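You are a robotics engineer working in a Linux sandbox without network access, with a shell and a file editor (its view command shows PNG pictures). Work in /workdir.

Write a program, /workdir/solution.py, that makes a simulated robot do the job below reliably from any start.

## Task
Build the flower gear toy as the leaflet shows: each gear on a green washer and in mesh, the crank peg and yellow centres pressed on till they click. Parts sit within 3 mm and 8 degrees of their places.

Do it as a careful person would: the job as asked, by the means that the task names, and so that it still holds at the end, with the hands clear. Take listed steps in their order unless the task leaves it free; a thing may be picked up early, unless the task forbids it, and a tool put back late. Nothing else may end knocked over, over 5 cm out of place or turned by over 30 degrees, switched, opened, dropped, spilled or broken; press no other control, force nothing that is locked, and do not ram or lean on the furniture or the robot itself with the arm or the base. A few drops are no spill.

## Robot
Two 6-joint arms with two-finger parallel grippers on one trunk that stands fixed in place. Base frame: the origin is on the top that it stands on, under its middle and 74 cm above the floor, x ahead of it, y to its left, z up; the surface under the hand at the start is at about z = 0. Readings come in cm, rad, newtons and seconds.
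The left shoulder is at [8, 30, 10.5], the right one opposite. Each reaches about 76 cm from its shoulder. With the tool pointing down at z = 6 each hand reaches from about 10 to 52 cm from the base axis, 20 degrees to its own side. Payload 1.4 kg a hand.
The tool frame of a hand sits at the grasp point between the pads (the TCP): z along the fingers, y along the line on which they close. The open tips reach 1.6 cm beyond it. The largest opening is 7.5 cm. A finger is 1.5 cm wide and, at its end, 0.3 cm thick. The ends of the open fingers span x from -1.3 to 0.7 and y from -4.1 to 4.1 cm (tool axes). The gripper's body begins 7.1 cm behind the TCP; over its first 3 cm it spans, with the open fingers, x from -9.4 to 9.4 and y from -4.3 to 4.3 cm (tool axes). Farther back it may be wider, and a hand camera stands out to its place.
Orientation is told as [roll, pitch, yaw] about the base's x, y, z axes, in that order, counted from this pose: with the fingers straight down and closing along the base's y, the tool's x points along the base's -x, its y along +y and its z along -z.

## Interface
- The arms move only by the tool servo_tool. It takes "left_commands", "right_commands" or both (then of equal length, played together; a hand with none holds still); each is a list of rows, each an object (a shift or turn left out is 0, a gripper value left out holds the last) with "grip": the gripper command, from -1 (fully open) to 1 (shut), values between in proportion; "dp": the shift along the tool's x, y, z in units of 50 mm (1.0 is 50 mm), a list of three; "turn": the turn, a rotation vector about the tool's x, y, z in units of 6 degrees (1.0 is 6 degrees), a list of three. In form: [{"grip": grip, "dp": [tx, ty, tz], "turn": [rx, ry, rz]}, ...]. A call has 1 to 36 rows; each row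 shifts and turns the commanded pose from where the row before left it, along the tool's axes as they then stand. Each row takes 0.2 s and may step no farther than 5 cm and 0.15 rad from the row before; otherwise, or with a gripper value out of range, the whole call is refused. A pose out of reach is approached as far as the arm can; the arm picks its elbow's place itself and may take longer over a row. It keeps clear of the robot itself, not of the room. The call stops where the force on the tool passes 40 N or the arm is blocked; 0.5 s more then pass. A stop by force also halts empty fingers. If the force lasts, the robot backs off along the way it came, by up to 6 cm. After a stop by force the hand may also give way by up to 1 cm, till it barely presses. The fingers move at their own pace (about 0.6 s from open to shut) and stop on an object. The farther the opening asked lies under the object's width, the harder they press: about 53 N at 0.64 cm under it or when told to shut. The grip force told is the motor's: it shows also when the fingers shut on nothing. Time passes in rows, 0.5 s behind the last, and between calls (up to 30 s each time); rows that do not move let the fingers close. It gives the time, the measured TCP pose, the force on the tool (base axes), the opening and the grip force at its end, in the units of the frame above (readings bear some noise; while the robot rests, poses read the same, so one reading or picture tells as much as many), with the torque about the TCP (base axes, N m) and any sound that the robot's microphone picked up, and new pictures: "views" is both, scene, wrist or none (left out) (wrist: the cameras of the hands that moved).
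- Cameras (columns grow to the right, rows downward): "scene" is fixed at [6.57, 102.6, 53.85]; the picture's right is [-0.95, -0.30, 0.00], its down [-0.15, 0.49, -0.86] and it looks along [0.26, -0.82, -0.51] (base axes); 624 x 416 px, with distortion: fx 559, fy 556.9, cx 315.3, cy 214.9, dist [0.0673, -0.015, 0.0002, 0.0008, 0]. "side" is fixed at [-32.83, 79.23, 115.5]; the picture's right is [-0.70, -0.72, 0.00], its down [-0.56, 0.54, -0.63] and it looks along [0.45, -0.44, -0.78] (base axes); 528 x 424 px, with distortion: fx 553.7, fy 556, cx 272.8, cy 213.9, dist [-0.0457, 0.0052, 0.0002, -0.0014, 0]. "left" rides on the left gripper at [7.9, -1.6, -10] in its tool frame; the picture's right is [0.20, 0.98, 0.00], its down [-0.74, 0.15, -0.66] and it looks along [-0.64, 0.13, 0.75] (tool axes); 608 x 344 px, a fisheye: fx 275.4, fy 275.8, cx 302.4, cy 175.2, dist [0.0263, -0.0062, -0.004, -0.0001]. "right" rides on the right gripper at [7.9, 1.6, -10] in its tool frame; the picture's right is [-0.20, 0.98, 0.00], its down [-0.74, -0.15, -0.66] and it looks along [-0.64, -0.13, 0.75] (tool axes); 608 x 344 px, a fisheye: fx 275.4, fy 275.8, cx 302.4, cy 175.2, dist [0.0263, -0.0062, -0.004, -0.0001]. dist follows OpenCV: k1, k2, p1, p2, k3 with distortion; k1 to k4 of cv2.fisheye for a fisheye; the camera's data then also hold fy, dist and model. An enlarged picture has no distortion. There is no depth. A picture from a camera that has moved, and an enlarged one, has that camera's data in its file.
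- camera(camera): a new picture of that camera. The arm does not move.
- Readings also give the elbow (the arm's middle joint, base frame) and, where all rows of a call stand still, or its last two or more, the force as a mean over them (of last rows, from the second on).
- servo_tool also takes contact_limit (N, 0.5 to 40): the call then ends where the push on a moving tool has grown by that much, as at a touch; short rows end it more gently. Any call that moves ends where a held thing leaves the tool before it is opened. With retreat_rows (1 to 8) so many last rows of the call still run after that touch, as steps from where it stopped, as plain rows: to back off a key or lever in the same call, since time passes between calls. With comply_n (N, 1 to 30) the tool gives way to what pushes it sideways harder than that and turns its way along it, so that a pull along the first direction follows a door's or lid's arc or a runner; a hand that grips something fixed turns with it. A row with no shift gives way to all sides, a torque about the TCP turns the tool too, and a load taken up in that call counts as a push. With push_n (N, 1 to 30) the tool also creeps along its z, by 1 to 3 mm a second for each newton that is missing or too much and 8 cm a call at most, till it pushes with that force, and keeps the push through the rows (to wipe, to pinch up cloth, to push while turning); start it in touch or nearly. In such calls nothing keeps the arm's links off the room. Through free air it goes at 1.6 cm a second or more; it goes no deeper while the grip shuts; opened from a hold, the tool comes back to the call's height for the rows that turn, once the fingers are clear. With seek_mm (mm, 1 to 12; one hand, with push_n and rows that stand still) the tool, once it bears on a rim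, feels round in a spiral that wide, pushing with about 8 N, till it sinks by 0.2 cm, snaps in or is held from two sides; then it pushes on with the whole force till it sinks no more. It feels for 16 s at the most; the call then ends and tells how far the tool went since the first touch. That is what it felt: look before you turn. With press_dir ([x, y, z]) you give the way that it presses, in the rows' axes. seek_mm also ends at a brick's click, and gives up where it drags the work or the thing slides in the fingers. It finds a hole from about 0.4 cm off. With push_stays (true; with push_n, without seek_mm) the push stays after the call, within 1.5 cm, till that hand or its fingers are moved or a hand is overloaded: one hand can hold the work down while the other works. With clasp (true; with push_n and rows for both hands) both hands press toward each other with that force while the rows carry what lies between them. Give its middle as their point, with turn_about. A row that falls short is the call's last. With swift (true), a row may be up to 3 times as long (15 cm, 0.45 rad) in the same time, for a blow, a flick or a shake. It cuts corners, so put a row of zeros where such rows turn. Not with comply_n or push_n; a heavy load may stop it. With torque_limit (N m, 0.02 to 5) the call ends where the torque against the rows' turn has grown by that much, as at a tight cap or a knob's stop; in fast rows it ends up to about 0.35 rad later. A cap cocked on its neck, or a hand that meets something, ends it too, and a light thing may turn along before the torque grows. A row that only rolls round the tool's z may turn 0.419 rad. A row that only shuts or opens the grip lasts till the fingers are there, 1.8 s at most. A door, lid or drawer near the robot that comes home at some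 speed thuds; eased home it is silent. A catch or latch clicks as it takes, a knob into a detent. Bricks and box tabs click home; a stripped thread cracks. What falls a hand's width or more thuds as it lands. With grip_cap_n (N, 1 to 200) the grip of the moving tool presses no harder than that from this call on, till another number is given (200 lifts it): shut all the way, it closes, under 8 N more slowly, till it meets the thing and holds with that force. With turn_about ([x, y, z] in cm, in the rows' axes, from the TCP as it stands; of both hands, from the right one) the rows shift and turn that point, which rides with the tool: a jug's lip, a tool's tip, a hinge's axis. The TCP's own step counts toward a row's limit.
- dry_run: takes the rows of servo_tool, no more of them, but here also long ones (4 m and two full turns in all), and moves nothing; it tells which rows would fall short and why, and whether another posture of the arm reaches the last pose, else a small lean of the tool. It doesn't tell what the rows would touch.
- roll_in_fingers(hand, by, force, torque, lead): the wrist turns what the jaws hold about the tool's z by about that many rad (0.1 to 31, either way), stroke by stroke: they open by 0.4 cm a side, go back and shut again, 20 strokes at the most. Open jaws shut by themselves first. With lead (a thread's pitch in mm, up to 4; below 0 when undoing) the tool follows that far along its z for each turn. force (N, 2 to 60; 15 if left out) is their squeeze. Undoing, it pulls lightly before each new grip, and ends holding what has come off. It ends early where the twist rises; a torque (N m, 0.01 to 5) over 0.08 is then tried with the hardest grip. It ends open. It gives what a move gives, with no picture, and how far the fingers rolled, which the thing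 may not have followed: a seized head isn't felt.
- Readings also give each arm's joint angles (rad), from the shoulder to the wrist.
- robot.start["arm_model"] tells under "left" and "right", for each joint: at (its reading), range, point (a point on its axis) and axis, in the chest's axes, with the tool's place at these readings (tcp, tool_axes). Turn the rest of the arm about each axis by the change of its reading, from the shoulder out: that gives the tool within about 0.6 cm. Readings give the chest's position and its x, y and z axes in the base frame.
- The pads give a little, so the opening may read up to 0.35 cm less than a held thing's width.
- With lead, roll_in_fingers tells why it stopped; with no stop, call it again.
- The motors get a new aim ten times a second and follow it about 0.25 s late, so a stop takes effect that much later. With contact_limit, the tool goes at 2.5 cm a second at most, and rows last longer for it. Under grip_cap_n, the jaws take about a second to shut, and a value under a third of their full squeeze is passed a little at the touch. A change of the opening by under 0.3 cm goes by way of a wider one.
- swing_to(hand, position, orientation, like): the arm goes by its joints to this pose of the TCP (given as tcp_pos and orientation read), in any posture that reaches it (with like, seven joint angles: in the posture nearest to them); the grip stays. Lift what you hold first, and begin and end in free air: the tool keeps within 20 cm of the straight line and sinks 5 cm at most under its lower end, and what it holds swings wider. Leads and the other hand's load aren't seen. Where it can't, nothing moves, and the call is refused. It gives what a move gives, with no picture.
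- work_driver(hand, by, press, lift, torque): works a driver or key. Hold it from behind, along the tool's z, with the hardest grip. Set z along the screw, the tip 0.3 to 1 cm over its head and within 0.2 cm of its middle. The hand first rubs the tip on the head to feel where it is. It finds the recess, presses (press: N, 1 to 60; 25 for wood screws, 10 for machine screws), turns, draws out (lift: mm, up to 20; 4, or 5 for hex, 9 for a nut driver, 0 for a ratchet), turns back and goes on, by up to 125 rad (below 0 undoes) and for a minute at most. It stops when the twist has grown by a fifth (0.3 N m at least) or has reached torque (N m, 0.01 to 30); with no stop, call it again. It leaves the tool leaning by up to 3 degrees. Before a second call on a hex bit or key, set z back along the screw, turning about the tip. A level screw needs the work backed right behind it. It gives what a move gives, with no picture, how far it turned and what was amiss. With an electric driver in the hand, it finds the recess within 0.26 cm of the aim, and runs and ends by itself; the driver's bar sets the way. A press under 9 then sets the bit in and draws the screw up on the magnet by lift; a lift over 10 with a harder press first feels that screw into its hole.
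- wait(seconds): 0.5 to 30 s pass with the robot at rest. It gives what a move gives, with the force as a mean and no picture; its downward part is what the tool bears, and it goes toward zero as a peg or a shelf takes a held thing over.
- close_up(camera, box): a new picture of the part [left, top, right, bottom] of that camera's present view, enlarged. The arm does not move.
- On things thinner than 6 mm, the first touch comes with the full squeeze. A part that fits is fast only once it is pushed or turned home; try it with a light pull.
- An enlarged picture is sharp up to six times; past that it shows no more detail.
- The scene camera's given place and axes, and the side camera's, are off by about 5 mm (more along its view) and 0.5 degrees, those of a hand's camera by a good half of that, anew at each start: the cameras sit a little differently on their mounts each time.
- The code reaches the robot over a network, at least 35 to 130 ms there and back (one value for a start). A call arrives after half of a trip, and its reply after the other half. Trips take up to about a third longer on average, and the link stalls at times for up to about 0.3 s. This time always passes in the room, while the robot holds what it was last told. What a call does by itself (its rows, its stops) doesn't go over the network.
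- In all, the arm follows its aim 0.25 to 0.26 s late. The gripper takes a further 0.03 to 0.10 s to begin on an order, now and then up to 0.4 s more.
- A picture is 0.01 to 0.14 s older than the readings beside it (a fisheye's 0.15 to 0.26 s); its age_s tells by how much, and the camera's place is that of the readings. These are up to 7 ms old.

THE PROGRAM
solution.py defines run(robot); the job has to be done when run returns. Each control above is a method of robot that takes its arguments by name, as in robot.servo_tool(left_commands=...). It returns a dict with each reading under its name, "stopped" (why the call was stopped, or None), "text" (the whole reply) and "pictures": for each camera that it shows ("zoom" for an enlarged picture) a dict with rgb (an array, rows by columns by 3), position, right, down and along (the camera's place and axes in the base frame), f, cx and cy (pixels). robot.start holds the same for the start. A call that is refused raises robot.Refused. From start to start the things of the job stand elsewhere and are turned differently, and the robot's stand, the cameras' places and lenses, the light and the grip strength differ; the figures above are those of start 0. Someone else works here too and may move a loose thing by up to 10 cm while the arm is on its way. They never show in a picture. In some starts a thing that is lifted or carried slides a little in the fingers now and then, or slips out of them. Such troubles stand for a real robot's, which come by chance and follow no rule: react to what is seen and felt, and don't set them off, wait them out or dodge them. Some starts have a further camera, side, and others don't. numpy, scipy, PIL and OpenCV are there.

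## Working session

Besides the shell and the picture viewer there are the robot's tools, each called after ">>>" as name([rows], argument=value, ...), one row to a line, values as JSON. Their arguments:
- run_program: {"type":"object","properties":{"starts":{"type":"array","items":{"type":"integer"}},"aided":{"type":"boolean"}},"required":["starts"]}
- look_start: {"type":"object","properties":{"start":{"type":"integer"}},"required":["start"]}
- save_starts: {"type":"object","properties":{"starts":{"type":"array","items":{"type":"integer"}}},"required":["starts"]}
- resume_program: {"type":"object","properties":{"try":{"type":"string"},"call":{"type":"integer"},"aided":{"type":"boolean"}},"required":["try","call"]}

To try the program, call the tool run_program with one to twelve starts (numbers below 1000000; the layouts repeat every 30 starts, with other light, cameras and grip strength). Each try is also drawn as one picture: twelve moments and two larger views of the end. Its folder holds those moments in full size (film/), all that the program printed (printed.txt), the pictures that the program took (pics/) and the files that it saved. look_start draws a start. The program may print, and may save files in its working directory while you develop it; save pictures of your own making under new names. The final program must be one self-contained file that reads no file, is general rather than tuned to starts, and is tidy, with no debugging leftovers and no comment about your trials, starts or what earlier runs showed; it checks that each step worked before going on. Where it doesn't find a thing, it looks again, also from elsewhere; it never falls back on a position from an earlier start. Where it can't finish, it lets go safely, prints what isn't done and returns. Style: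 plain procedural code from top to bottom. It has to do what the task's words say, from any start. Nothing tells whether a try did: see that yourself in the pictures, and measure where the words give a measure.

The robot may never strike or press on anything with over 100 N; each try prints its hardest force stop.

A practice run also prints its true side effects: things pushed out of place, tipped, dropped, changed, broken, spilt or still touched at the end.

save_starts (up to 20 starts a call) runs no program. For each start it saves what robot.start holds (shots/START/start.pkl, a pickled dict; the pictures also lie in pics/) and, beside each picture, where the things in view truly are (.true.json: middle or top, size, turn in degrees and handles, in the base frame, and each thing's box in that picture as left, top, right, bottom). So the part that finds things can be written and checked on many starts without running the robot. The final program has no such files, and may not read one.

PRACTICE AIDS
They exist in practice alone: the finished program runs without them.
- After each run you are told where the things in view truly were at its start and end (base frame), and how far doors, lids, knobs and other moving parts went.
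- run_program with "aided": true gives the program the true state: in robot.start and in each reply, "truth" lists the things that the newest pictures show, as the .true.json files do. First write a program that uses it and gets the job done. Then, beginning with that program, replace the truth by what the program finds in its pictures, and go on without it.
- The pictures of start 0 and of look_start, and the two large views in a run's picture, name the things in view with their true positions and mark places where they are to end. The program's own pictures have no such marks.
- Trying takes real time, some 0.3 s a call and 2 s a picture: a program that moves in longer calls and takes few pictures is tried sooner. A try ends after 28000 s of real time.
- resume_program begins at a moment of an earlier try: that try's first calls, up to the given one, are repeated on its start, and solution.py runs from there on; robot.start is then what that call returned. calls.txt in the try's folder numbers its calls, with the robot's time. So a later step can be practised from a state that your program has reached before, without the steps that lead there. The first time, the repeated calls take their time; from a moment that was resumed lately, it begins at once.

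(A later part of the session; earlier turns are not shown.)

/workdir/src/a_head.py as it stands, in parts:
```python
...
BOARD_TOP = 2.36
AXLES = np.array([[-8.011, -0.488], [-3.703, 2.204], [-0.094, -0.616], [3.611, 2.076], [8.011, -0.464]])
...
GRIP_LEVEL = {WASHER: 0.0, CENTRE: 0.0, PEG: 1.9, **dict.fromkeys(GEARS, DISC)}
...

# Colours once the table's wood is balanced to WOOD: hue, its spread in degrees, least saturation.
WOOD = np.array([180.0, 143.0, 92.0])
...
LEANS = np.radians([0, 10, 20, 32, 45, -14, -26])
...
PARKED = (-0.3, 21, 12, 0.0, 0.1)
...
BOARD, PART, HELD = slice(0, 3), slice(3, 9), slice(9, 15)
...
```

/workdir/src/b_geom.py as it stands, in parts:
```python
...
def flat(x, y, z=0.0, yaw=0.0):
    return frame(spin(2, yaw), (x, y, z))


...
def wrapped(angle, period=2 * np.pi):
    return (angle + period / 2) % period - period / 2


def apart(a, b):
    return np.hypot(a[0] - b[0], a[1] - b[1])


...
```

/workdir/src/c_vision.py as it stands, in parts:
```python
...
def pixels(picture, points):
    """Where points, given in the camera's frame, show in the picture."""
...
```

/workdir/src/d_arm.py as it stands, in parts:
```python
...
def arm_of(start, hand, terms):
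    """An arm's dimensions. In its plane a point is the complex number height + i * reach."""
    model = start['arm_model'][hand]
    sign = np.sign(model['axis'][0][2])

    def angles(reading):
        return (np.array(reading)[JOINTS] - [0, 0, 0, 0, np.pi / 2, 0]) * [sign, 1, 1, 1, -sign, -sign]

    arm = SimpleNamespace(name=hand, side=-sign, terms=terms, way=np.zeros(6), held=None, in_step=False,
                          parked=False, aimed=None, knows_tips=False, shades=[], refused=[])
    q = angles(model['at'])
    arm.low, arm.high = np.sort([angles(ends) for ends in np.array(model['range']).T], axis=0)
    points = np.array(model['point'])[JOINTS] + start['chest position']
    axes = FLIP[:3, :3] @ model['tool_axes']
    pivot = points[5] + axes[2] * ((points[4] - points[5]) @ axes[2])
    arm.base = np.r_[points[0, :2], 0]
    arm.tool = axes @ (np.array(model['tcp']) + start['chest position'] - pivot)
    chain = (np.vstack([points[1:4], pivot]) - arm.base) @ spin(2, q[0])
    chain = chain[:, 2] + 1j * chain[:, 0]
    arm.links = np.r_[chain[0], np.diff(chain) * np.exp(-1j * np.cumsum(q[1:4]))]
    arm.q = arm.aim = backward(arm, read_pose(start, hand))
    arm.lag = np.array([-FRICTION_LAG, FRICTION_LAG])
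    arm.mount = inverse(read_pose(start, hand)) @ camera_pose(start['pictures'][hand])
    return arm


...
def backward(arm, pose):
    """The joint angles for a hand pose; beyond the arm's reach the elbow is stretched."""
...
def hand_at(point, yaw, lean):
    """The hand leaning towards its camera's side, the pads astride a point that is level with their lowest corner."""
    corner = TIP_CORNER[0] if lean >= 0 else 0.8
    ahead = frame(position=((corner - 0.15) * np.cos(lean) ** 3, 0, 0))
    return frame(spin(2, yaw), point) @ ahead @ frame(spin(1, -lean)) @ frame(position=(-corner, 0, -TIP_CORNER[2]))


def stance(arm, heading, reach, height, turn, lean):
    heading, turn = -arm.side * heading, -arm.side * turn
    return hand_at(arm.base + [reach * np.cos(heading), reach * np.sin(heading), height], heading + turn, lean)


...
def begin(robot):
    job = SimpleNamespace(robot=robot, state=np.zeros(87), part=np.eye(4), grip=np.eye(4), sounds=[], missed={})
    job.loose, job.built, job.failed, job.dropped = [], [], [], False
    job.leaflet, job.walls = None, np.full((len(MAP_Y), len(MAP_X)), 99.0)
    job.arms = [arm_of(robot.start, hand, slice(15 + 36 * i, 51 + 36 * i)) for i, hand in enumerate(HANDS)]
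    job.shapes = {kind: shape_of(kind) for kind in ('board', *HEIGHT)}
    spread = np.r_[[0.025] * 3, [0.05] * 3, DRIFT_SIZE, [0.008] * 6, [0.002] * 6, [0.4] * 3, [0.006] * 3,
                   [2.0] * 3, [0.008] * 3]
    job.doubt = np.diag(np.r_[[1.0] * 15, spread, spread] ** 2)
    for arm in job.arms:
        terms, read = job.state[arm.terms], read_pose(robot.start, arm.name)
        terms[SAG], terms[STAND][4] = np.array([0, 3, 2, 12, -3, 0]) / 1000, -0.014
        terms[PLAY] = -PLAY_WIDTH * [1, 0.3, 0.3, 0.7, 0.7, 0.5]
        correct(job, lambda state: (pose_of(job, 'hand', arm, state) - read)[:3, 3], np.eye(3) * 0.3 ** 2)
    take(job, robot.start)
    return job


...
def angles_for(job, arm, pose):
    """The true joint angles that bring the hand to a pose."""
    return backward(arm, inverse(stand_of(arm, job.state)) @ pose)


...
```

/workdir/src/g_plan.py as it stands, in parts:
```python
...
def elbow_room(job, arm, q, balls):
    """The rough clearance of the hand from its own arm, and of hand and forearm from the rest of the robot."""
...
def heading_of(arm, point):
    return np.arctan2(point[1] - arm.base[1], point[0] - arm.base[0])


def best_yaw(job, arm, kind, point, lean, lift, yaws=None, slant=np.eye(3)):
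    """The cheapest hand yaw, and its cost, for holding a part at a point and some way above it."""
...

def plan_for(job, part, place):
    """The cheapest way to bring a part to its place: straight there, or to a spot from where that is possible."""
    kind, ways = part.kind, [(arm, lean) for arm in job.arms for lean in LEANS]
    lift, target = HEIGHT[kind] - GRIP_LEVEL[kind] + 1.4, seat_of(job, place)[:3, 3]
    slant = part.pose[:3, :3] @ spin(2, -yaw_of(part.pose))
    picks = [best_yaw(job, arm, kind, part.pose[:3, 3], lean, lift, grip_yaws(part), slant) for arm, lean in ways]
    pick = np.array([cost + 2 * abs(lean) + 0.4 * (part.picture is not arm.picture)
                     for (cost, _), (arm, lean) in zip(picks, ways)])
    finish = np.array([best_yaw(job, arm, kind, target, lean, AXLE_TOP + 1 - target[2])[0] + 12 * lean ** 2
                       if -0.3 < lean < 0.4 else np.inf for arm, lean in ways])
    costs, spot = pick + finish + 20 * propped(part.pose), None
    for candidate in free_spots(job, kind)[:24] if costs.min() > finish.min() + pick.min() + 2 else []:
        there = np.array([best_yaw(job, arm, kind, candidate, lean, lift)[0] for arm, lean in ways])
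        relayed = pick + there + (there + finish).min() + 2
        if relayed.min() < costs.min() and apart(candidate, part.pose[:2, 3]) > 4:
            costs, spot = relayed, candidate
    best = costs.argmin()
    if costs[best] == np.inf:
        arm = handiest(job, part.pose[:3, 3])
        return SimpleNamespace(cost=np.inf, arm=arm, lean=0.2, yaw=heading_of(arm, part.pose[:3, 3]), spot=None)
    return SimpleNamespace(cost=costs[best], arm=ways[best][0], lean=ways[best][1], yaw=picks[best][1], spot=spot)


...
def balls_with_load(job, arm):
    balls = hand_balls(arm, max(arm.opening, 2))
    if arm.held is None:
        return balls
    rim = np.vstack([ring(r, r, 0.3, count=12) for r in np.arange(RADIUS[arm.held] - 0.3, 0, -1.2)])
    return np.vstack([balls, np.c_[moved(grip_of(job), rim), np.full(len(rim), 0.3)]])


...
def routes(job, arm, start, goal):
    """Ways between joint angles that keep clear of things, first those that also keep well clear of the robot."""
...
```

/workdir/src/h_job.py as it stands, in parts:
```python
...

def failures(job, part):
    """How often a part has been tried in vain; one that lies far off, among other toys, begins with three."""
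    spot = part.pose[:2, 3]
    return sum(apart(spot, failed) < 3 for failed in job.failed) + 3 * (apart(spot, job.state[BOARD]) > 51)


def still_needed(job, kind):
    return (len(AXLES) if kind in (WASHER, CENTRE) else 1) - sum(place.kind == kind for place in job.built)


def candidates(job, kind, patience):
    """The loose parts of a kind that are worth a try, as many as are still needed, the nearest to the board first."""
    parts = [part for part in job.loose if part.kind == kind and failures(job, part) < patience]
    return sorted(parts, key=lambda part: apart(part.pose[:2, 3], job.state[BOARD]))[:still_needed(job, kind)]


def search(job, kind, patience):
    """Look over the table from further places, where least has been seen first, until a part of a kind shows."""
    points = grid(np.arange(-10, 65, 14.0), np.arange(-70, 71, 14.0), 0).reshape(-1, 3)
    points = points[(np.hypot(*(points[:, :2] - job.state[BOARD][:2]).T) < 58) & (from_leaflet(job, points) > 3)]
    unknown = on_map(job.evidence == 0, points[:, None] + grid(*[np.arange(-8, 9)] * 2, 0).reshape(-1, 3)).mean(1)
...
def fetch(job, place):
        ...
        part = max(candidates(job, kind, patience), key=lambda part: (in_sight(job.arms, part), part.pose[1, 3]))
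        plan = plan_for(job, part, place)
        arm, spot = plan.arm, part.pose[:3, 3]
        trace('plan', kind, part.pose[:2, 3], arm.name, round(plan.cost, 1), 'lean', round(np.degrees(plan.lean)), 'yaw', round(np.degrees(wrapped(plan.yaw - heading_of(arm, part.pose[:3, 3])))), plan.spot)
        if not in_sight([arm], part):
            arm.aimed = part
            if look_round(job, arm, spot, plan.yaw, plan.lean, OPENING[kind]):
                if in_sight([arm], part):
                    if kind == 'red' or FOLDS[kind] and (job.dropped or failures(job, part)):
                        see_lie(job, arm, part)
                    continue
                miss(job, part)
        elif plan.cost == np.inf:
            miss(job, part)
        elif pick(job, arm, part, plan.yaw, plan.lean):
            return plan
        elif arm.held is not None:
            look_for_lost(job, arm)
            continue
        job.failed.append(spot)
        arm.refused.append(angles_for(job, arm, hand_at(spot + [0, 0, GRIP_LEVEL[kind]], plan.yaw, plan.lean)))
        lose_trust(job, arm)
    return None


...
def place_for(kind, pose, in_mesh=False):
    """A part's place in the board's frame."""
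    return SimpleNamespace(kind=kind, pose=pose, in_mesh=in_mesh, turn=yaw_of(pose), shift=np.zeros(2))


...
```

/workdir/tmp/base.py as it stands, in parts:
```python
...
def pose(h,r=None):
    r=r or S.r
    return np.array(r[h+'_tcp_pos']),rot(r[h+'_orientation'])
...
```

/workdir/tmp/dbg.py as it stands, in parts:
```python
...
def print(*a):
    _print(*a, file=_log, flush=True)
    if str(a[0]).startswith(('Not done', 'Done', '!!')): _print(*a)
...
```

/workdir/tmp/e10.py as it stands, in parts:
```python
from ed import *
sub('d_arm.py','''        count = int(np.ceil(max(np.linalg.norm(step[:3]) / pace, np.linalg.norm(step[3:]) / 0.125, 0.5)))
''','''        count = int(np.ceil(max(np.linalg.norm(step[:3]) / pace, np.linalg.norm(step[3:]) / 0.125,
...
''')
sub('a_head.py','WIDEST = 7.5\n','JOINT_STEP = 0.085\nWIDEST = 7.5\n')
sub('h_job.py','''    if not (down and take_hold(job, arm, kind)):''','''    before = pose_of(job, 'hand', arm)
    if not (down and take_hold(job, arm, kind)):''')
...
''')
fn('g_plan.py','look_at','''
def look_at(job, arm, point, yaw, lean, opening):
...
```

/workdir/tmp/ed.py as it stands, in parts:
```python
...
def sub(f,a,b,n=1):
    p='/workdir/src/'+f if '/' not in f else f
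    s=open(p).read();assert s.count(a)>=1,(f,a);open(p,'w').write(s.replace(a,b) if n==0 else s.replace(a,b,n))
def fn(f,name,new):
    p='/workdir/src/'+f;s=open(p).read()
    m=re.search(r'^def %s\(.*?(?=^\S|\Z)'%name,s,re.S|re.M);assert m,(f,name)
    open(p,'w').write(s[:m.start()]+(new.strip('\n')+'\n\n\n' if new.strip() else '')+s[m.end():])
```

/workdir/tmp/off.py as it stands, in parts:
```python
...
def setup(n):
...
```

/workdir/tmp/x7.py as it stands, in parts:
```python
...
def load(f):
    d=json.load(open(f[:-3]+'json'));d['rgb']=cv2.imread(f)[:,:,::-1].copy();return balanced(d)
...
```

```bash
cd /workdir; sed -n 470,522p runs/034_start20/log.txt | cut -c1-220; cat tmp/off.py; cat tmp/rt.py
```

```text
   astride True [-0.06 -0.    0.11]
      . 412s c228 r lag [  4  22  10 -21   6   6] w 1.95 F [1. 0. 4.]  
      . 414s c229 r lag [  1  11 -15  17   1  -1] w 1.86 F [-2. -4. -1.]  
   located orange held 0.7 [-0.06 -0.06  0.  ]
  #73 sight orange len 12.9 share 0.62 noise 0.33 d [ 0.15  0.02 -0.64] [-0.02  0.09  0.54]
   held orange [ 0.04  0.   -0.01] [  0.01   0.05 -25.26]
   mount orange 0.8 7
   route 2 [5.84 0.8 ] 0.8 [ 6.78 10.23] 6.78
      . 420s c232 r lag [ -4 -16   9 -11  10   7] w 1.86 F [2. 1. 0.]  
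      . 422s c233 r lag [ -3 -17   9 -11   6   6] w 4.98 F [1. 1. 0.]  
      . 424s c234 r lag [ -3 -17  10 -13   7   1] w 0.00 F [2. 1. 1.]  
!! test drop orange 0.98 [ 30.08 -13.67   7.32] from board 0.0
! go failed right [ 29.59 -13.87   9.1 ]
      . 425s c235 r lag [ 7 10  4 -3  1  4] w 0.00 F [ 0. -0.  1.]  
      . 426s c236 r lag [ 9 11  0 -1  0 -1] w 3.01 F [1. 1. 1.]  
      . 428s c237 r lag [  4  15 -20  25  -2   1] w 3.01 F [-1. -1. -1.]  
   board 0.48 0.48 [0. 0. 0.]
  #74 sight board len 73.8 share 0.65 noise 0.20 d [-0.99  0.93 -0.47] [-0.01  0.06  0.01]
   located orange mounted 0.62 [-0.06  0.    0.06]
  #75 sight orange len 9.9 share 0.46 noise 0.38 d [-0.07  0.27 -0.46] [-0.05  1.13  3.56]
   mounted orange [-0.01  0.02 -0.04] [-0.03  0.79  3.55]
== placed orange 428s -0.04 turn 3.6 true ([29.9, -13.6, 4.2], 0, 65.0)
   phases blue [-1.49  1.49]
   plan blue [ 4.13 14.2 ] right 2.3 lean 0 yaw 80 None
   route 2 [5.86 5.4 ] 5.4 [10.16  1.82] 1.82
      . 436s c241 r lag [ -4  13  -4 -15  -2   6] w 3.01 F [-0. -4. -1.]  
   board 0.13 -0.0 [-12.    -9.     0.14]
   located blue loose 0.82 [-0.06 -0.    0.06]
  #76 sight blue len 10.6 share 0.49 noise 0.43 d [-0.69 -0.21 -0.08] [-0.11 -0.37  2.9 ]
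   plan blue [ 4.44 14.29] right 2.0 lean 0 yaw 90 None
   route 0 [5.53 1.  ] 1.0 [1.72 1.56] 1.56
      . 440s c244 r lag [ -3  16   4  -9  -8 -10] w 3.01 F [-0.  0.  1.]  
   located blue loose 0.04 [-1.5   1.98 -0.11]
   plan blue [ 4.44 14.29] right 2.5 lean 0 yaw 80 None
   route 0 [1.18 5.4 ] 1.18 [1.62 1.57] 1.56
      . 443s c246 r lag [ -3 -18  -8  10  -3   9] w 3.01 F [-0. -0. -1.]  
   board 0.13 0.0 [-12.    -9.     0.14]
   plan blue [-2.9  13.19] right 1.7 lean 10 yaw -50 None
! go failed right [-4.29 12.23  9.  ]
! go failed right [-4.55 12.85  9.  ]
! go failed right [-3.95 11.87  9.  ]
   plan blue [-2.9  13.19] right 1.7 lean 10 yaw -60 None
! go failed right [-3.2  12.92  4.6 ]
   plan blue [-2.9  13.19] right 1.8 lean 10 yaw -70 None
! go failed right [-3.24 12.98  4.6 ]
   search blue [11.44 14.29  0.  ]
   route 2 [ 5.85 10.81] 5.65 [1.58 6.11] 1.58
      . 461s c248 r lag [-6  0  8  0 11  2] w 3.01 F [ 1. -1.  0.]  
   route 2 [23.24  8.93] 8.93 [6.15 1.81] 1.81
      . 464s c250 l lag [-10  -1   1  -1   4  13] w 7.51 F [ 1. -0.  1.]  
   board 0.48 0.47 [ 0.25 -0.    0.  ]
  #77 sight board len 76.3 share 0.65 noise 0.20 d [ 0.64 -1.36  1.26] [ 0.23  0.09 -0.17]
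   search blue [ 4.44 21.29  0.  ]
from tr import *
import json
np.set_printoptions(precision=2,suppress=True,linewidth=200)
def things(n):
    T={}
    for f in glob.glob('/workdir/shots/%d/pics/*.true.json'%n):
        for t in json.load(open(f))['things']: T[(t['name'],tuple(t['centre']))]=t
    return list(T.values())
def setup(n):
    job=begin(SimpleNamespace(start=pickle.load(open('/workdir/shots/%d/start.pkl'%n,'rb'))))
    job.wood=np.ones((len(MAP_Y),len(MAP_X)),bool)
    for t in things(n):
        x,y,_=t['centre'];yaw=np.radians(t['yaw'])
        if t['name']=='gear board': job.state[BOARD]=[x,y,yaw]
        elif 'washer' in t['name']: k=WASHER
        elif 'centre' in t['name']: k=CENTRE
        elif 'peg' in t['name']: k=PEG
        elif 'petal' in t['name']: k='purple' if t['size'][0]>6.3 else 'pink' if t['size'][0]>5.3 else 'blue'
        else: 
            k=None
            if 'leaflet' in t['name']: job.lt=t
            continue
        if t['name']!='gear board': job.loose.append(SimpleNamespace(kind=k,pose=flat(x,y,0,yaw),range=20,picture=0))
    return job
if __name__=='__main__':
    job=setup(19)
    part=min(job.loose,key=lambda p:apart(p.pose[:2,3],(-3.9,-21.8)))
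    for arm in job.arms:
        for lean in LEANS:
            c,y=best_yaw(job,arm,WASHER,part.pose[:3,3],lean,2.3,grip_yaws(part))
            print(arm.name,round(np.degrees(lean)),round(c,2),round(np.degrees(wrapped(y-heading_of(arm,part.pose[:3,3])))))
    place=SimpleNamespace(kind=WASHER,pose=flat(*AXLES[0],BOARD_TOP))
    for i in range(5):
        place.pose=flat(*AXLES[i],BOARD_TOP);p=plan_for(job,part,place);print(seat_of(job,place)[:2,3],p.arm.name,p.cost,p.lean,p.spot)
    print([t for t in things(19) if 'washer' not in t['name'] and 'gear' not in t['name'] and 'centre' not in t['name']])
from off import *
import sys
def count(job,arm,a,b):
    out=[]
    for corners,path in routes(job,arm,a,b):
        return round(elbow_room(job,arm,path,balls_with_load(job,arm)).min(),1)
    return None
for n in range(int(sys.argv[1]),30,2):
    job=setup(n);out=[]
    for part in list(job.loose):
        kind=part.kind
        z={WASHER:BOARD_TOP,CENTRE:AXLE_SHOULDER}.get(kind,BOARD_TOP+.9)
        place=SimpleNamespace(kind=kind,pose=flat(*AXLES[GEARS.index(kind) if kind in GEARS else 2],z))
        plan=plan_for(job,part,place);arm=plan.arm
        if plan.cost==np.inf: out.append((kind,'inf'));continue
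        hand=lambda h:hand_at(part.pose[:3,3]+[0,0,GRIP_LEVEL[kind]+h],plan.yaw,plan.lean)
        arm.held=None;arm.opening=OPENING[kind]
        r0=count(job,arm,backward(arm,stance(arm,*PARKED)),angles_for(job,arm,hand(HEIGHT[kind]-GRIP_LEVEL[kind]+1)))
        arm.held=kind;arm.opening=WIDTH[kind];arm.lean=plan.lean;job.grip=inverse(hand_at([0,0,GRIP_LEVEL[kind]],0,plan.lean));job.state[HELD]=0
        keep=job.loose;strike(job,part)
        t=plan.spot+[0,0,2] if plan.spot is not None else seat_of(job,place)[:3,3]+[0,0,AXLE_TOP-z+.8]
        yaw=best_yaw(job,arm,kind,t-[0,0,2],plan.lean,2)[1]
        r1=count(job,arm,angles_for(job,arm,hand(2.4)),angles_for(job,arm,hand_at(t+[0,0,GRIP_LEVEL[kind]],yaw,plan.lean)))
        job.loose=keep;arm.held=None
        if r0 is None or r1 is None or min(r0,r1)<0.3: out.append((kind,part.pose[:2,3].round(0).tolist(),arm.name[0],round(plan.cost,1),r0,r1))
    print(n,str(out).replace('np.float64',''),flush=True)
```

View /workdir/runs/034_start20/film/09_487s.png

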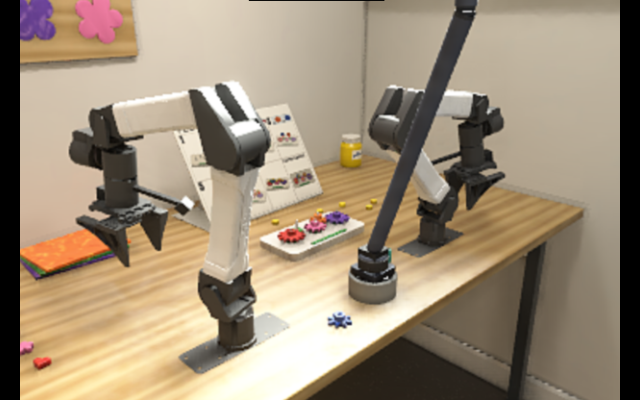

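```bash
cd /workdir/tmp; cat > t1.py <<'E'
from off import *
job=setup(20)
for arm in job.arms: print(arm.name,arm.base,np.degrees(arm.low),np.degrees(arm.high))
import pickle
s=pickle.load(open('/workdir/shots/20/start.pkl','rb'))
print(s['arm_model']['left']['range'])
p=np.array([-3,13,0.])
for arm in job.arms:
    print(arm.name,np.degrees(heading_of(arm,p)))
    for lean in LEANS:
        c,y=best_yaw(job,arm,'blue',p,lean,2.5)
        print(arm.name,round(np.degrees(lean)),round(c,2),round(np.degrees(wrapped(y-heading_of(arm,p)))))
# all loose part positions near the rear
for n in range(30):
    job=setup(n)
    print(n,[(q.kind,q.pose[:2,3].round(0).tolist()) for q in job.loose if q.pose[0,3]<12])
E
python3 t1.py; grep -c . ../runs/034_start20/calls.txt; sed -n 245,250p ../runs/034_start20/calls.txt | cut -c1-300; grep -n 'dry run' ../runs/034_start20/log.txt | cut -c1-220 | head -30
```

```text
left [ 6. 30.  0.] [-173.  -88.    2.  -88.  -88. -118.] [148. 118. 175.  88.  88. 118.]
right [  6. -30.   0.] [-148.  -88.    2.  -88.  -88. -118.] [173. 118. 175.  88.  88. 118.]
[[-2.58309, 3.01942], [-1.53589, 2.05949], [0.0, 0.0], [0.03491, 3.05433], [-1.53589, 1.53589], [0.03491, 3.10669], [-2.05949, 2.05949]]
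left -117.89727103094764
left 0 0.52 -70
left 10 2.94 -110
left 20 0.08 30
left 32 0.08 30
left 45 0.08 30
left -14 0.23 -50
left -26 0.23 -50
right 101.82148834060726
right 0 0.69 -40
right 10 0.67 -50
right 20 0.26 50
right 32 0.23 50
right 45 0.23 50
right -14 1.11 -110
right -26 1.11 -110
0 []
1 []
2 [('blue', [12.0, 14.0])]
3 [('blue', [10.0, 11.0])]
4 [('green', [7.0, -15.0])]
5 [('purple', [3.0, -15.0])]
6 []
7 [('purple', [12.0, 47.0]), ('yellow', [9.0, -1.0])]
8 [('purple', [5.0, 12.0])]
9 [('blue', [7.0, 11.0])]
10 [('green', [9.0, 3.0]), ('green', [2.0, -18.0]), ('pink', [7.0, 13.0]), ('green', [9.0, -16.0]), ('yellow', [10.0, -9.0])]
11 []
12 []
13 [('green', [10.0, -12.0])]
14 [('blue', [5.0, 11.0])]
15 [('green', [8.0, -7.0])]
16 [('green', [6.0, 11.0]), ('yellow', [9.0, 3.0])]
17 [('green', [2.0, -13.0]), ('purple', [4.0, 46.0]), ('yellow', [10.0, 0.0])]
18 []
19 [('green', [-4.0, -22.0]), ('green', [4.0, -10.0]), ('yellow', [11.0, -6.0]), ('yellow', [7.0, 6.0]), ('yellow', [-9.0, 17.0]), ('yellow', [11.0, -12.0])]
20 [('blue', [4.0, 14.0])]
21 []
22 [('green', [9.0, -3.0]), ('purple', [9.0, 45.0]), ('yellow', [11.0, -18.0])]
23 [('green', [11.0, -16.0])]
24 [('purple', [7.0, 15.0])]
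25 [('yellow', [12.0, 19.0])]
26 []
27 []
28 []
29 [('purple', [12.0, 11.0])]
386
245 441.1 s dry_run
246 442.9 s servo_tool
247 454.0 s dry_run
248 460.7 s servo_tool
249 460.9 s dry_run
250 464.4 s servo_tool
524:   dry run left hand would fall short: row 9, 10, 11, 12, 13 (row 9: the arm would meet the robot's body; short by 0.3 cm and 0.017 rad; no clear posture reaches the last pose from 
526:   dry run left hand would fall short: row 14, 15 (row 14: the arm would meet the robot's body; short by 1.1 cm and 0.0 rad; no clear posture reaches the last pose from here; it doe
528:   dry run left hand would fall short: row 13 (row 13: the arm would meet the robot's body; short by 1.3 cm and 0.0 rad; no clear posture reaches the last pose from here; it does wi
530:   dry run left hand would fall short: row 14, 15 (row 14: the arm would meet the robot's body; short by 1.1 cm and 0.0 rad; no clear posture reaches the last pose from here; it doe
532:   dry run left hand would fall short: row 13 (row 13: the arm would meet the robot's body; short by 1.3 cm and 0.0 rad; no clear posture reaches the last pose from here; it does wi
534:   dry run left hand would fall short: row 18, 19 (row 18: the arm would meet the robot's body; short by 1.0 cm and 0.035 rad; no clear posture reaches the last pose from here; it d
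536:   dry run left hand would fall short: row 18, 19 (row 18: the arm would meet the robot's body; short by 1.0 cm and 0.035 rad; no clear posture reaches the last pose from here; it d
538:   dry run left hand would fall short: row 13 (row 13: the arm would meet the robot's body; short by 1.3 cm and 0.0 rad; no clear posture reaches the last pose from here; it does wi
540:   dry run left hand would fall short: row 20 (row 20: the arm would meet the robot's body; short by 1.3 cm and 0.0 rad; no clear posture reaches the last pose from here; it does wi
543:   dry run left hand would fall short: row 5, 6, 7, 8, 9, 10, 11, 12, 13, 14, 15, 16, 17, 18, 19 (row 5: the arm would meet the robot's body; short by 0.4 cm and 0.052 rad; no clear
545:   dry run left hand would fall short: row 16, 17 (row 16: the arm would meet the robot's body; short by 1.2 cm and 0.0 rad; no clear posture reaches the last pose from here)
547:   dry run left hand would fall short: row 17, 18 (row 17: the arm would meet the robot's body; short by 0.8 cm and 0.0 rad; no clear posture reaches the last pose from here)
549:   dry run left hand would fall short: row 16, 17 (row 16: the arm would meet the robot's body; short by 1.2 cm and 0.0 rad; no clear posture reaches the last pose from here)
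551:   dry run left hand would fall short: row 17, 18 (row 17: the arm would meet the robot's body; short by 0.8 cm and 0.0 rad; no clear posture reaches the last pose from here)
553:   dry run left hand would fall short: row 20, 21 (row 20: the arm would meet the robot's body; short by 0.7 cm and 0.017 rad; no clear posture reaches the last pose from here)
555:   dry run left hand would fall short: row 20, 21 (row 20: the arm would meet the robot's body; short by 0.7 cm and 0.017 rad; no clear posture reaches the last pose from here)
557:   dry run left hand would fall short: row 17, 18 (row 17: the arm would meet the robot's body; short by 0.8 cm and 0.0 rad; no clear posture reaches the last pose from here)
559:   dry run left hand would fall short: row 16, 17 (row 16: the arm would meet the robot's body; short by 0.7 cm and 0.0 rad; no clear posture reaches the last pose from here)
562:   dry run left hand would fall short: row 8, 9 (row 8: the arm would meet the robot's body; short by 0.3 cm and 0.017 rad; no clear posture reaches the last pose from here)
564:   dry run left hand would fall short: row 13 (row 13: the arm would meet the robot's body; short by 1.3 cm and 0.0 rad; no clear posture reaches the last pose from here)
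566:   dry run left hand would fall short: row 14, 15 (row 14: the arm would meet the robot's body; short by 0.8 cm and 0.0 rad; no clear posture reaches the last pose from here)
568:   dry run left hand would fall short: row 13 (row 13: the arm would meet the robot's body; short by 1.3 cm and 0.0 rad; no clear posture reaches the last pose from here)
570:   dry run left hand would fall short: row 14, 15 (row 14: the arm would meet the robot's body; short by 0.8 cm and 0.0 rad; no clear posture reaches the last pose from here)
572:   dry run left hand would fall short: row 16, 17 (row 16: the arm would meet the robot's body; short by 1.2 cm and 0.035 rad; no clear posture reaches the last pose from here)
574:   dry run left hand would fall short: row 16, 17 (row 16: the arm would meet the robot's body; short by 1.2 cm and 0.035 rad; no clear posture reaches the last pose from here)
576:   dry run left hand would fall short: row 14, 15 (row 14: the arm would meet the robot's body; short by 0.8 cm and 0.0 rad; no clear posture reaches the last pose from here)
578:   dry run left hand would fall short: row 23 (row 23: the arm would meet the robot's body; short by 1.5 cm and 0.0 rad; no clear posture reaches the last pose from here)
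781:   dry run right hand would fall short: row 22, 23 (row 22: the arm would meet the robot's body; short by 2.6 cm and 0.0 rad; no clear posture reaches the last pose from here; it do
783:   dry run right hand would fall short: row 15, 16, 17, 18 (row 15: the arm would meet the robot's body; short by 0.8 cm and 0.0 rad; another posture of the arm reaches the last pos
```

```bash
cd /workdir; for s in 1 8 12; do echo "=== $s"; L=$(grep -n 'test drop' runs/034_start$s/log.txt | tail -1 | cut -d: -f1); tail -n +$L runs/034_start$s/log.txt | grep -v -E '^      \.|route|board' | head -24 | cut -c1-170; done
```

```text
=== 1
! go failed left [32.17 21.82  9.  ]
   located blue mounted 0.07 [-0.72  0.48 -0.22]
   located blue mounted 0.04 [-0.48 -0.06 -0.34]
   located blue mounted 0.02 [-0.48  0.   -0.22]
   located blue mounted 0.01 [0.18 0.72 0.11]
== placed blue 630s None turn 0.0 true ([29.6, 18.4, 4.2], 0, 140.0)
   plan blue [35.41 17.35] left 1.7 lean 0 yaw 50 None
   located blue loose 0.64 [-0.06  0.12 -0.06]
  #103 sight blue len 2.7 share 0.12 noise 1.60 d [-2.04  0.83  1.39] [-0.16  0.18 -4.19]
  #104 sight blue len 10.1 share 0.47 noise 0.64 d [-5.5  -1.59  7.52] [2.36 5.64 3.9 ]
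   propped blue [34.77 17.32  3.55] 14.49819207658984
   plan blue [34.77 17.32] left 3.1 lean 0 yaw 0 [27. -6.  0.]
   located blue loose 0.67 [-0.06  0.    0.  ]
  #105 sight blue len 11.7 share 0.54 noise 0.26 d [-0.27 -1.15 -2.37] [0.34 0.11 0.15]
   astride False [-0.13  0.06  0.3 ]
! pick failed True 0.0
   plan blue [34.77 17.32] left 3.5 lean 0 yaw 0 [27. -6.  0.]
   search blue [41.77 17.32  0.  ]
   plan blue [34.89 16.32] left 2.9 lean 0 yaw 60 None
   located blue loose 0.58 [0.06 0.   0.  ]
  #108 sight blue len 3.1 share 0.14 noise 1.40 d [ 0.09 -0.78  0.12] [-0.46  0.02  2.95]
  #109 sight blue len 9.6 share 0.46 noise 0.44 d [-6.48 -1.88  7.36] [-0.91  5.39 -0.48]
   propped blue [34.62 16.84  3.57] 16.578352924680228
   plan blue [34.62 16.84] left 3.1 lean 0 yaw 20 [27. -6.  0.]
=== 8
! go failed right [31.9   1.72  8.35]
   located yellow mounted 0.04 [1.2  0.24 0.  ]
   located yellow mounted 0.07 [-0.18  0.54  0.  ]
   located yellow mounted 0.08 [-1.2  -1.02  0.  ]
   located yellow mounted 0.05 [0.42 0.06 0.  ]
== placed yellow 791s None turn 0.0 true ([34.1, 6.4, 5.8], 0, 97.0)
   plan yellow [37.21 -3.92] right 5.0 lean 32 yaw 50 [18.  0.  0.]
   search yellow [44.21 -3.92  0.  ]
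   search yellow [37.21  3.08  0.  ]
   plan yellow [36.02 -5.23] left 0.9 lean 10 yaw -40 None
   plan yellow [34.76 -4.67] left 0.6 lean 0 yaw -40 None
   located yellow loose 0.63 [0.48 0.12 0.  ]
  #142 sight yellow len 1.4 share 0.19 noise 2.39 d [2.7  3.11 4.61] [-0.1  -0.12 -0.01]
   plan yellow [34.76 -4.67] left 2.4 lean 0 yaw -50 None
   plan yellow [34.57 -4.79] left 1.5 lean 0 yaw -50 None
   located yellow loose 0.61 [0.18 0.   0.  ]
  #144 sight yellow len 1.4 share 0.19 noise 1.78 d [ 1.42 -1.51 -1.25] [-0.05 -0.3   0.35]
   search yellow [ 4. 42.  0.]
   search yellow [  4. -28.   0.]
   search yellow [ 4. 14.  0.]
   search yellow [ 4. 28.  0.]
   search yellow [60. 56.  0.]
   search yellow [46. 28.  0.]
   search yellow [18. 14.  0.]
=== 12
! go failed left [35.53  2.04  9.01]
   located blue mounted 0.02 [-0.6  -0.36  0.34]
   located blue mounted 0.03 [-0.42 -0.24  0.22]
   located blue mounted 0.03 [-0.36 -0.18  0.28]
   located blue mounted 0.05 [-0.78 -0.18 -0.39]
== placed blue 685s None turn 0.0 true ([32.7, -1.4, 4.2], 0, -121.0)
   plan blue [43.68  2.05] left 1.2 lean 0 yaw -40 None
   located blue loose 0.73 [0. 0. 0.]
  #123 sight blue len 12.7 share 0.60 noise 0.43 d [-1.23  7.97 11.33] [ 0.17 -0.01  1.39]
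   plan blue [43.38  1.77] left 1.2 lean 0 yaw 30 None
   located blue loose 0.63 [0.66 0.54 0.  ]
  #124 sight blue len 4.9 share 0.23 noise 1.21 d [2.69 6.13 6.51] [-0.11 -0.13 -0.45]
   located blue loose 0.6 [ 0.06 -0.18  0.  ]
  #125 sight blue len 2.2 share 0.10 noise 2.31 d [-0.39 -0.14  1.06] [ 0.1  -0.18 -0.32]
   plan blue [43.38  1.77] left 1.6 lean 0 yaw -40 None
   located blue loose 0.73 [ 0.06 -0.06  0.  ]
  #127 sight blue len 12.2 share 0.58 noise 0.46 d [-0.48  7.6  11.1 ] [ 0.18 -0.06  0.26]
   plan blue [43.33  1.89] left 1.2 lean 0 yaw -30 None
   located blue loose 0.65 [0.24 0.   0.  ]
  #128 sight blue len 8.0 share 0.38 noise 0.77 d [0.15 4.27 7.69] [-0.07 -0.16 -0.24]
   touch 1.11 0.5 0.06
   astride True [ 0.06 -0.21  1.12]
! pick failed False 3.05
   plan blue [43.33  1.89] left 1.6 lean 0 yaw -40 None
```

```bash
cd /workdir; ls runs/034_start1/pics | tail -5; ls runs/034_start8/pics | tail -3; ls runs/034_start12/pics | tail -3; cat tmp/tr.py; cat tmp/ed.py
```

```text
493_left.png
494_zoom.json
494_zoom.png
496_left.json
496_left.png
651_left.png
653_left.json
653_left.png
610_zoom.png
612_right.json
612_right.png
import sys,pickle,glob,cv2,numpy as np
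sys.path.insert(0,'/workdir')
ns={'trace':lambda *a:0};exec(''.join(open(f).read() for f in sorted(glob.glob('/workdir/src/[a-z]_*.py'))),ns);globals().update(ns)
def drawn(t,n):
    if t[0]=='tips':
        im=t[1]['rgb'][:,:,::-1].copy()
        for u in t[2]: cv2.circle(im,tuple(np.round(u).astype(int)),3,(0,255,255),1)
    else:
        _,kind,pic,pose=t[:4];im=pic['rgb'][:,:,::-1].copy();sh=shape_of(kind) if kind!='stud' else stud_shape()
        P,D,C=outline(sh,inverse(pose)[:3,3],4*np.linalg.norm(pose[:3,3])/pic['f'])
        ok,e,_=edges(balanced(pic,pic['gain']),pose,P,D,C,3)
        for u,o in zip(pixels(pic,moved(pose,P)),ok): cv2.circle(im,tuple(np.round(u).astype(int)),1 if im.shape[0]>400 else 0,(0,255,255) if o else (255,0,0),-1)
    cv2.putText(im,'#%d'%n,(5,20),0,.7,(0,0,255),2);return im
if __name__=='__main__':
    T=pickle.load(open(glob.glob('/workdir/runs/%s*/trace.pkl'%sys.argv[1])[0],'rb'))
    ims=[drawn(T[int(n)],int(n)) for n in sys.argv[2:]]
    rows=[]
    for i in range(0,len(ims),3):
        r=ims[i:i+3];H=max(x.shape[0] for x in r);c=np.zeros((H,608*3,3),np.uint8)
        for k,x in enumerate(r): c[:x.shape[0],608*k:608*k+x.shape[1]]=x[:,:608]
        rows.append(c)
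    im=np.vstack(rows)[:,:608*min(3,len(ims))];cv2.imwrite('/workdir/tmp/a.png',cv2.resize(im,None,fx=.75,fy=.75,interpolation=cv2.INTER_AREA) if len(ims)>3 else im)
import re
def sub(f,a,b,n=1):
    p='/workdir/src/'+f if '/' not in f else f
    s=open(p).read();assert s.count(a)>=1,(f,a);open(p,'w').write(s.replace(a,b) if n==0 else s.replace(a,b,n))
def fn(f,name,new):
    p='/workdir/src/'+f;s=open(p).read()
    m=re.search(r'^def %s\(.*?(?=^\S|\Z)'%name,s,re.S|re.M);assert m,(f,name)
    open(p,'w').write(s[:m.start()]+(new.strip('\n')+'\n\n\n' if new.strip() else '')+s[m.end():])
```

```bash
cd /workdir/tmp; python3 - <<'E'
from tr import *
ims=[]
for run,ns in (('034_start1/',(104,105)),('034_start8/',(142,144)),('034_start12/',(123,124))):
    T=pickle.load(open('/workdir/runs/%strace.pkl'%run,'rb'))
    for n in ns:
        t=T[n];pic=t[2];im=pic['rgb'][:,:,::-1];u=pixels(pic,t[3][:3,3]).astype(int)
        if im.shape[1]==608:
            x=np.clip(u[0]-80,0,448);y=np.clip(u[1]-80,0,184);im=im[y:y+160,x:x+160]
        ims.append(cv2.resize(im,(400,400),interpolation=cv2.INTER_CUBIC))
cv2.imwrite('a.png',np.vstack([np.hstack(ims[0::2]),np.hstack(ims[1::2])]))
E
```

```text
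(no output)
```

View /workdir/tmp/a.png

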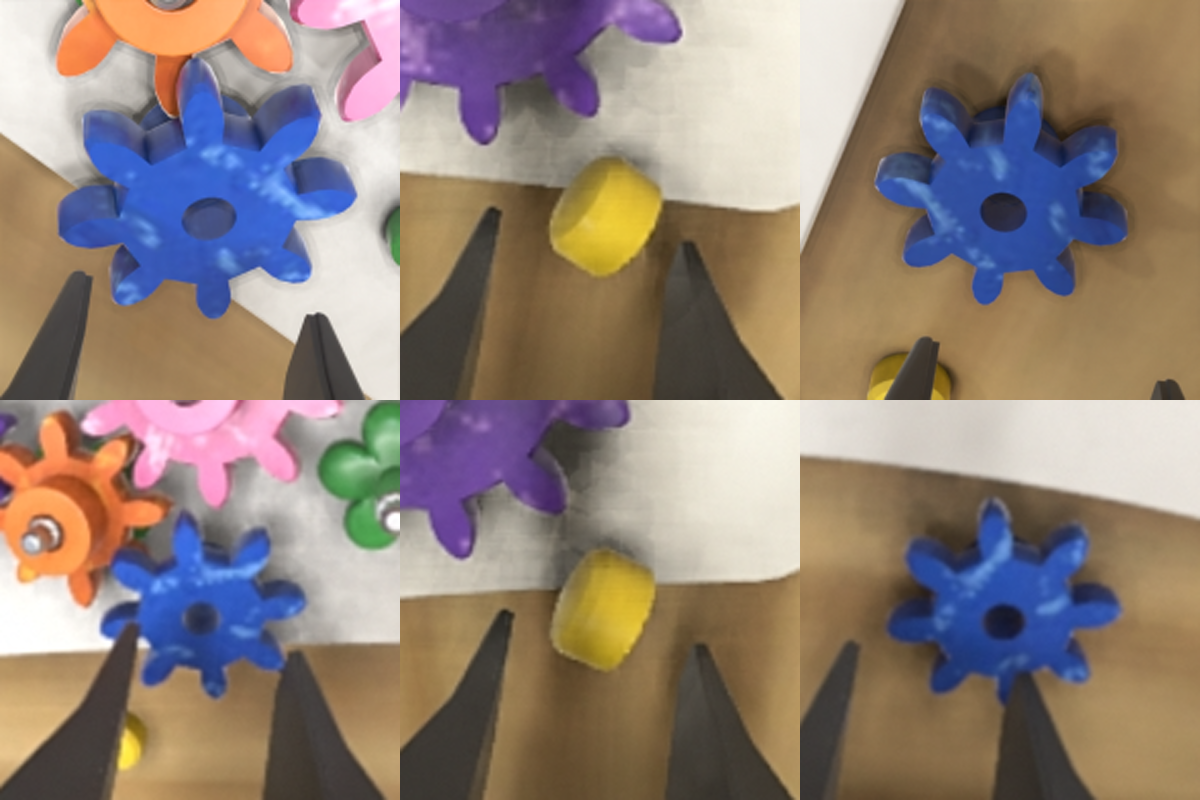

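```bash
cd /workdir/tmp; cp -r ../src ../old/src_034; python3 - <<'E'
from ed import *
sub('d_arm.py',"shades=[], refused=[])","shades=[], refused=[], failed=[])")
sub('d_arm.py',"job.loose, job.built, job.failed, job.dropped = [], [], [], False","job.loose, job.built, job.dropped = [], [], False")
fn('h_job.py','failures','')
sub('g_plan.py','def plan_for(job, part, place):','''def failures(arms, part):
    """How often some arms have tried in vain to pick up a part where it lies."""
    return sum(apart(part.pose[:2, 3], spot) < 3 for arm in arms for spot in arm.failed)


def plan_for(job, part, place):''')
sub('g_plan.py',"cost + 2 * abs(lean) + 0.4 * (part.picture is not arm.picture)","cost + 2 * abs(lean) + 0.4 * (part.picture is not arm.picture) + 2 * failures([arm], part)")
fn('h_job.py','candidates','''
def candidates(job, kind, patience):
    """The loose parts of a kind that are worth a try, as many as are still needed, the nearest to the board first."""
    def distance(part):
        return apart(part.pose[:2, 3], job.state[BOARD])

    parts = [part for part in job.loose
             if part.kind == kind and failures(job.arms, part) + 3 * (distance(part) > FAR_OFF) < patience]
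    return sorted(parts, key=distance)[:still_needed(job, kind)]
''')
sub('h_job.py',"failures(job, part)):","failures(job.arms, part)):")
sub('h_job.py',"job.failed.append(spot)","arm.failed.append(spot)")
sub('a_head.py',"# Colours once","# Things that lie farther than this from the board are more likely other toys, and are tried last.\nFAR_OFF = 51\n\n# Colours once")
E
grep -n "job.failed\|failures" ../src/*.py
cat > t1.py <<'E'
from off import *
job=setup(20)
part=[p for p in job.loose if p.kind=='blue'][0];part.pose=flat(-3,13,0,0)
place=place_for('blue',flat(*AXLES[1],BOARD_TOP+.9))
for i in range(4):
    p=plan_for(job,part,place);arm=p.arm;print(arm.name,p.cost,np.degrees(p.lean),p.spot)
    hand=lambda h:hand_at(part.pose[:3,3]+[0,0,GRIP_LEVEL['blue']+h],p.yaw,p.lean)
    arm.opening=3
    r=list(islice(routes(job,arm,backward(arm,stance(arm,*PARKED)),angles_for(job,arm,hand(2))),9))
    print(len(r),[round(elbow_room(job,arm,x[1],balls_with_load(job,arm)).min(),1) for x in r])
    arm.failed.append(part.pose[:3,3])
E
python3 t1.py
```

```text
../src/g_plan.py:103:def failures(arms, part):
../src/g_plan.py:114:    pick = np.array([cost + 2 * abs(lean) + 0.4 * (part.picture is not arm.picture) + 2 * failures([arm], part)
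../src/h_job.py:309:             if part.kind == kind and failures(job.arms, part) + 3 * (distance(part) > FAR_OFF) < patience]
../src/h_job.py:346:                    if kind == 'red' or FOLDS[kind] and (job.dropped or failures(job.arms, part)):
right 1.0876629520498171 0.0 None
3 [np.float64(0.3), np.float64(0.1), np.float64(0.1)]
left 1.662251547014405 0.0 None
9 [np.float64(1.2), np.float64(1.5), np.float64(1.2), np.float64(1.2), np.float64(1.0), np.float64(0.8), np.float64(0.7), np.float64(0.6), np.float64(0.5)]
right 3.087662952049817 0.0 None
3 [np.float64(0.3), np.float64(0.1), np.float64(0.1)]
left 3.6622515470144053 0.0 None
9 [np.float64(1.2), np.float64(1.5), np.float64(1.2), np.float64(1.2), np.float64(1.0), np.float64(0.8), np.float64(0.7), np.float64(0.6), np.float64(0.5)]
```

```bash
cd /workdir/tmp; cat > fin.py <<'E'
import ast,glob,re,sys
s=''.join(open(f).read() for f in sorted(glob.glob('/workdir/src/[a-z]_*.py')))
drop=set()
for n in ast.walk(ast.parse(s)):
    if isinstance(n,ast.Expr) and isinstance(n.value,ast.Call) and getattr(n.value.func,'id','')=='trace':
        drop|=set(range(n.lineno,n.end_lineno+1))
s=''.join(l for i,l in enumerate(s.splitlines(True),1) if i not in drop)
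s=re.sub(r'\n{4,}','\n\n\n',s).rstrip()+'\n'
ast.parse(s)
out=sys.argv[1] if len(sys.argv)>1 else '/workdir/solution.py'
open(out,'w').write(s)
for i,l in enumerate(s.splitlines(),1):
    if len(l)>120: print(i,len(l),l)
t=ast.parse(s)
names=[n.id for n in ast.walk(t) if isinstance(n,ast.Name) and isinstance(n.ctx,ast.Load)]
for n in t.body:
    if isinstance(n,ast.FunctionDef):
        if n.name not in names and n.name!='run': print('unused fn',n.name)
        st={x.id for x in ast.walk(n) if isinstance(x,ast.Name) and isinstance(x.ctx,ast.Store)}|{a.arg for x in ast.walk(n) if isinstance(x,ast.arguments) for a in x.args}
        ld={x.id for x in ast.walk(n) if isinstance(x,ast.Name) and isinstance(x.ctx,ast.Load)}
        if st-ld-{'_'}: print('unused in',n.name,st-ld)
    elif isinstance(n,ast.Assign):
        for x in ast.walk(n):
            if isinstance(x,ast.Name) and isinstance(x.ctx,ast.Store) and x.id not in names: print('unused const',x.id)
at={x.attr for x in ast.walk(t) if isinstance(x,ast.Attribute) and isinstance(x.ctx,ast.Load)}
kw={k.arg for x in ast.walk(t) if isinstance(x,ast.Call) and getattr(x.func,'id','')=='SimpleNamespace' for k in x.keywords}|{x.attr for x in ast.walk(t) if isinstance(x,ast.Attribute) and isinstance(x.ctx,ast.Store)}
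print('unused attrs',kw-at, len(s.splitlines()),'lines')
E
python3 fin.py /workdir/tmp/clean.py
```

```text
225 123         return (saturation < np.where(hue < 70, 0.52, 0.36)) & (saturation * value < 0.14) & (value < 0.4) | (value < 0.08)
719 125     found = fit(picture, job.shapes[kind], guess, doubt, start, None if kind == 'board' else 0.3 if what == 'loose' else 0.2)
994 124     gaps = [apart(known.pose[:2, 3], part.pose[:2, 3]) - max(1 + 0.03 * (known.range + part.range), 1.5 * RADIUS[part.kind])
1099 131     cost = reaches.max(0) + 2 * np.maximum(28 - reaches.min(0), 0) + 2 * np.maximum(25 - spots[:, 0], 0) - 2 * np.minimum(spare, 7)
1354 126                 job.loose.append(SimpleNamespace(kind=kind, pose=flat(*pose[:2, 3], 0, yaw_of(pose)), range=60, picture=None))
1391 122             place.pose = stud_place(built(job, 'red')) @ flat(0, 0, 0, place.turn - yaw_of(stud_place(built(job, 'red'))))
unused attrs {None, 'stud_seen', 'noise'} 1748 lines
```

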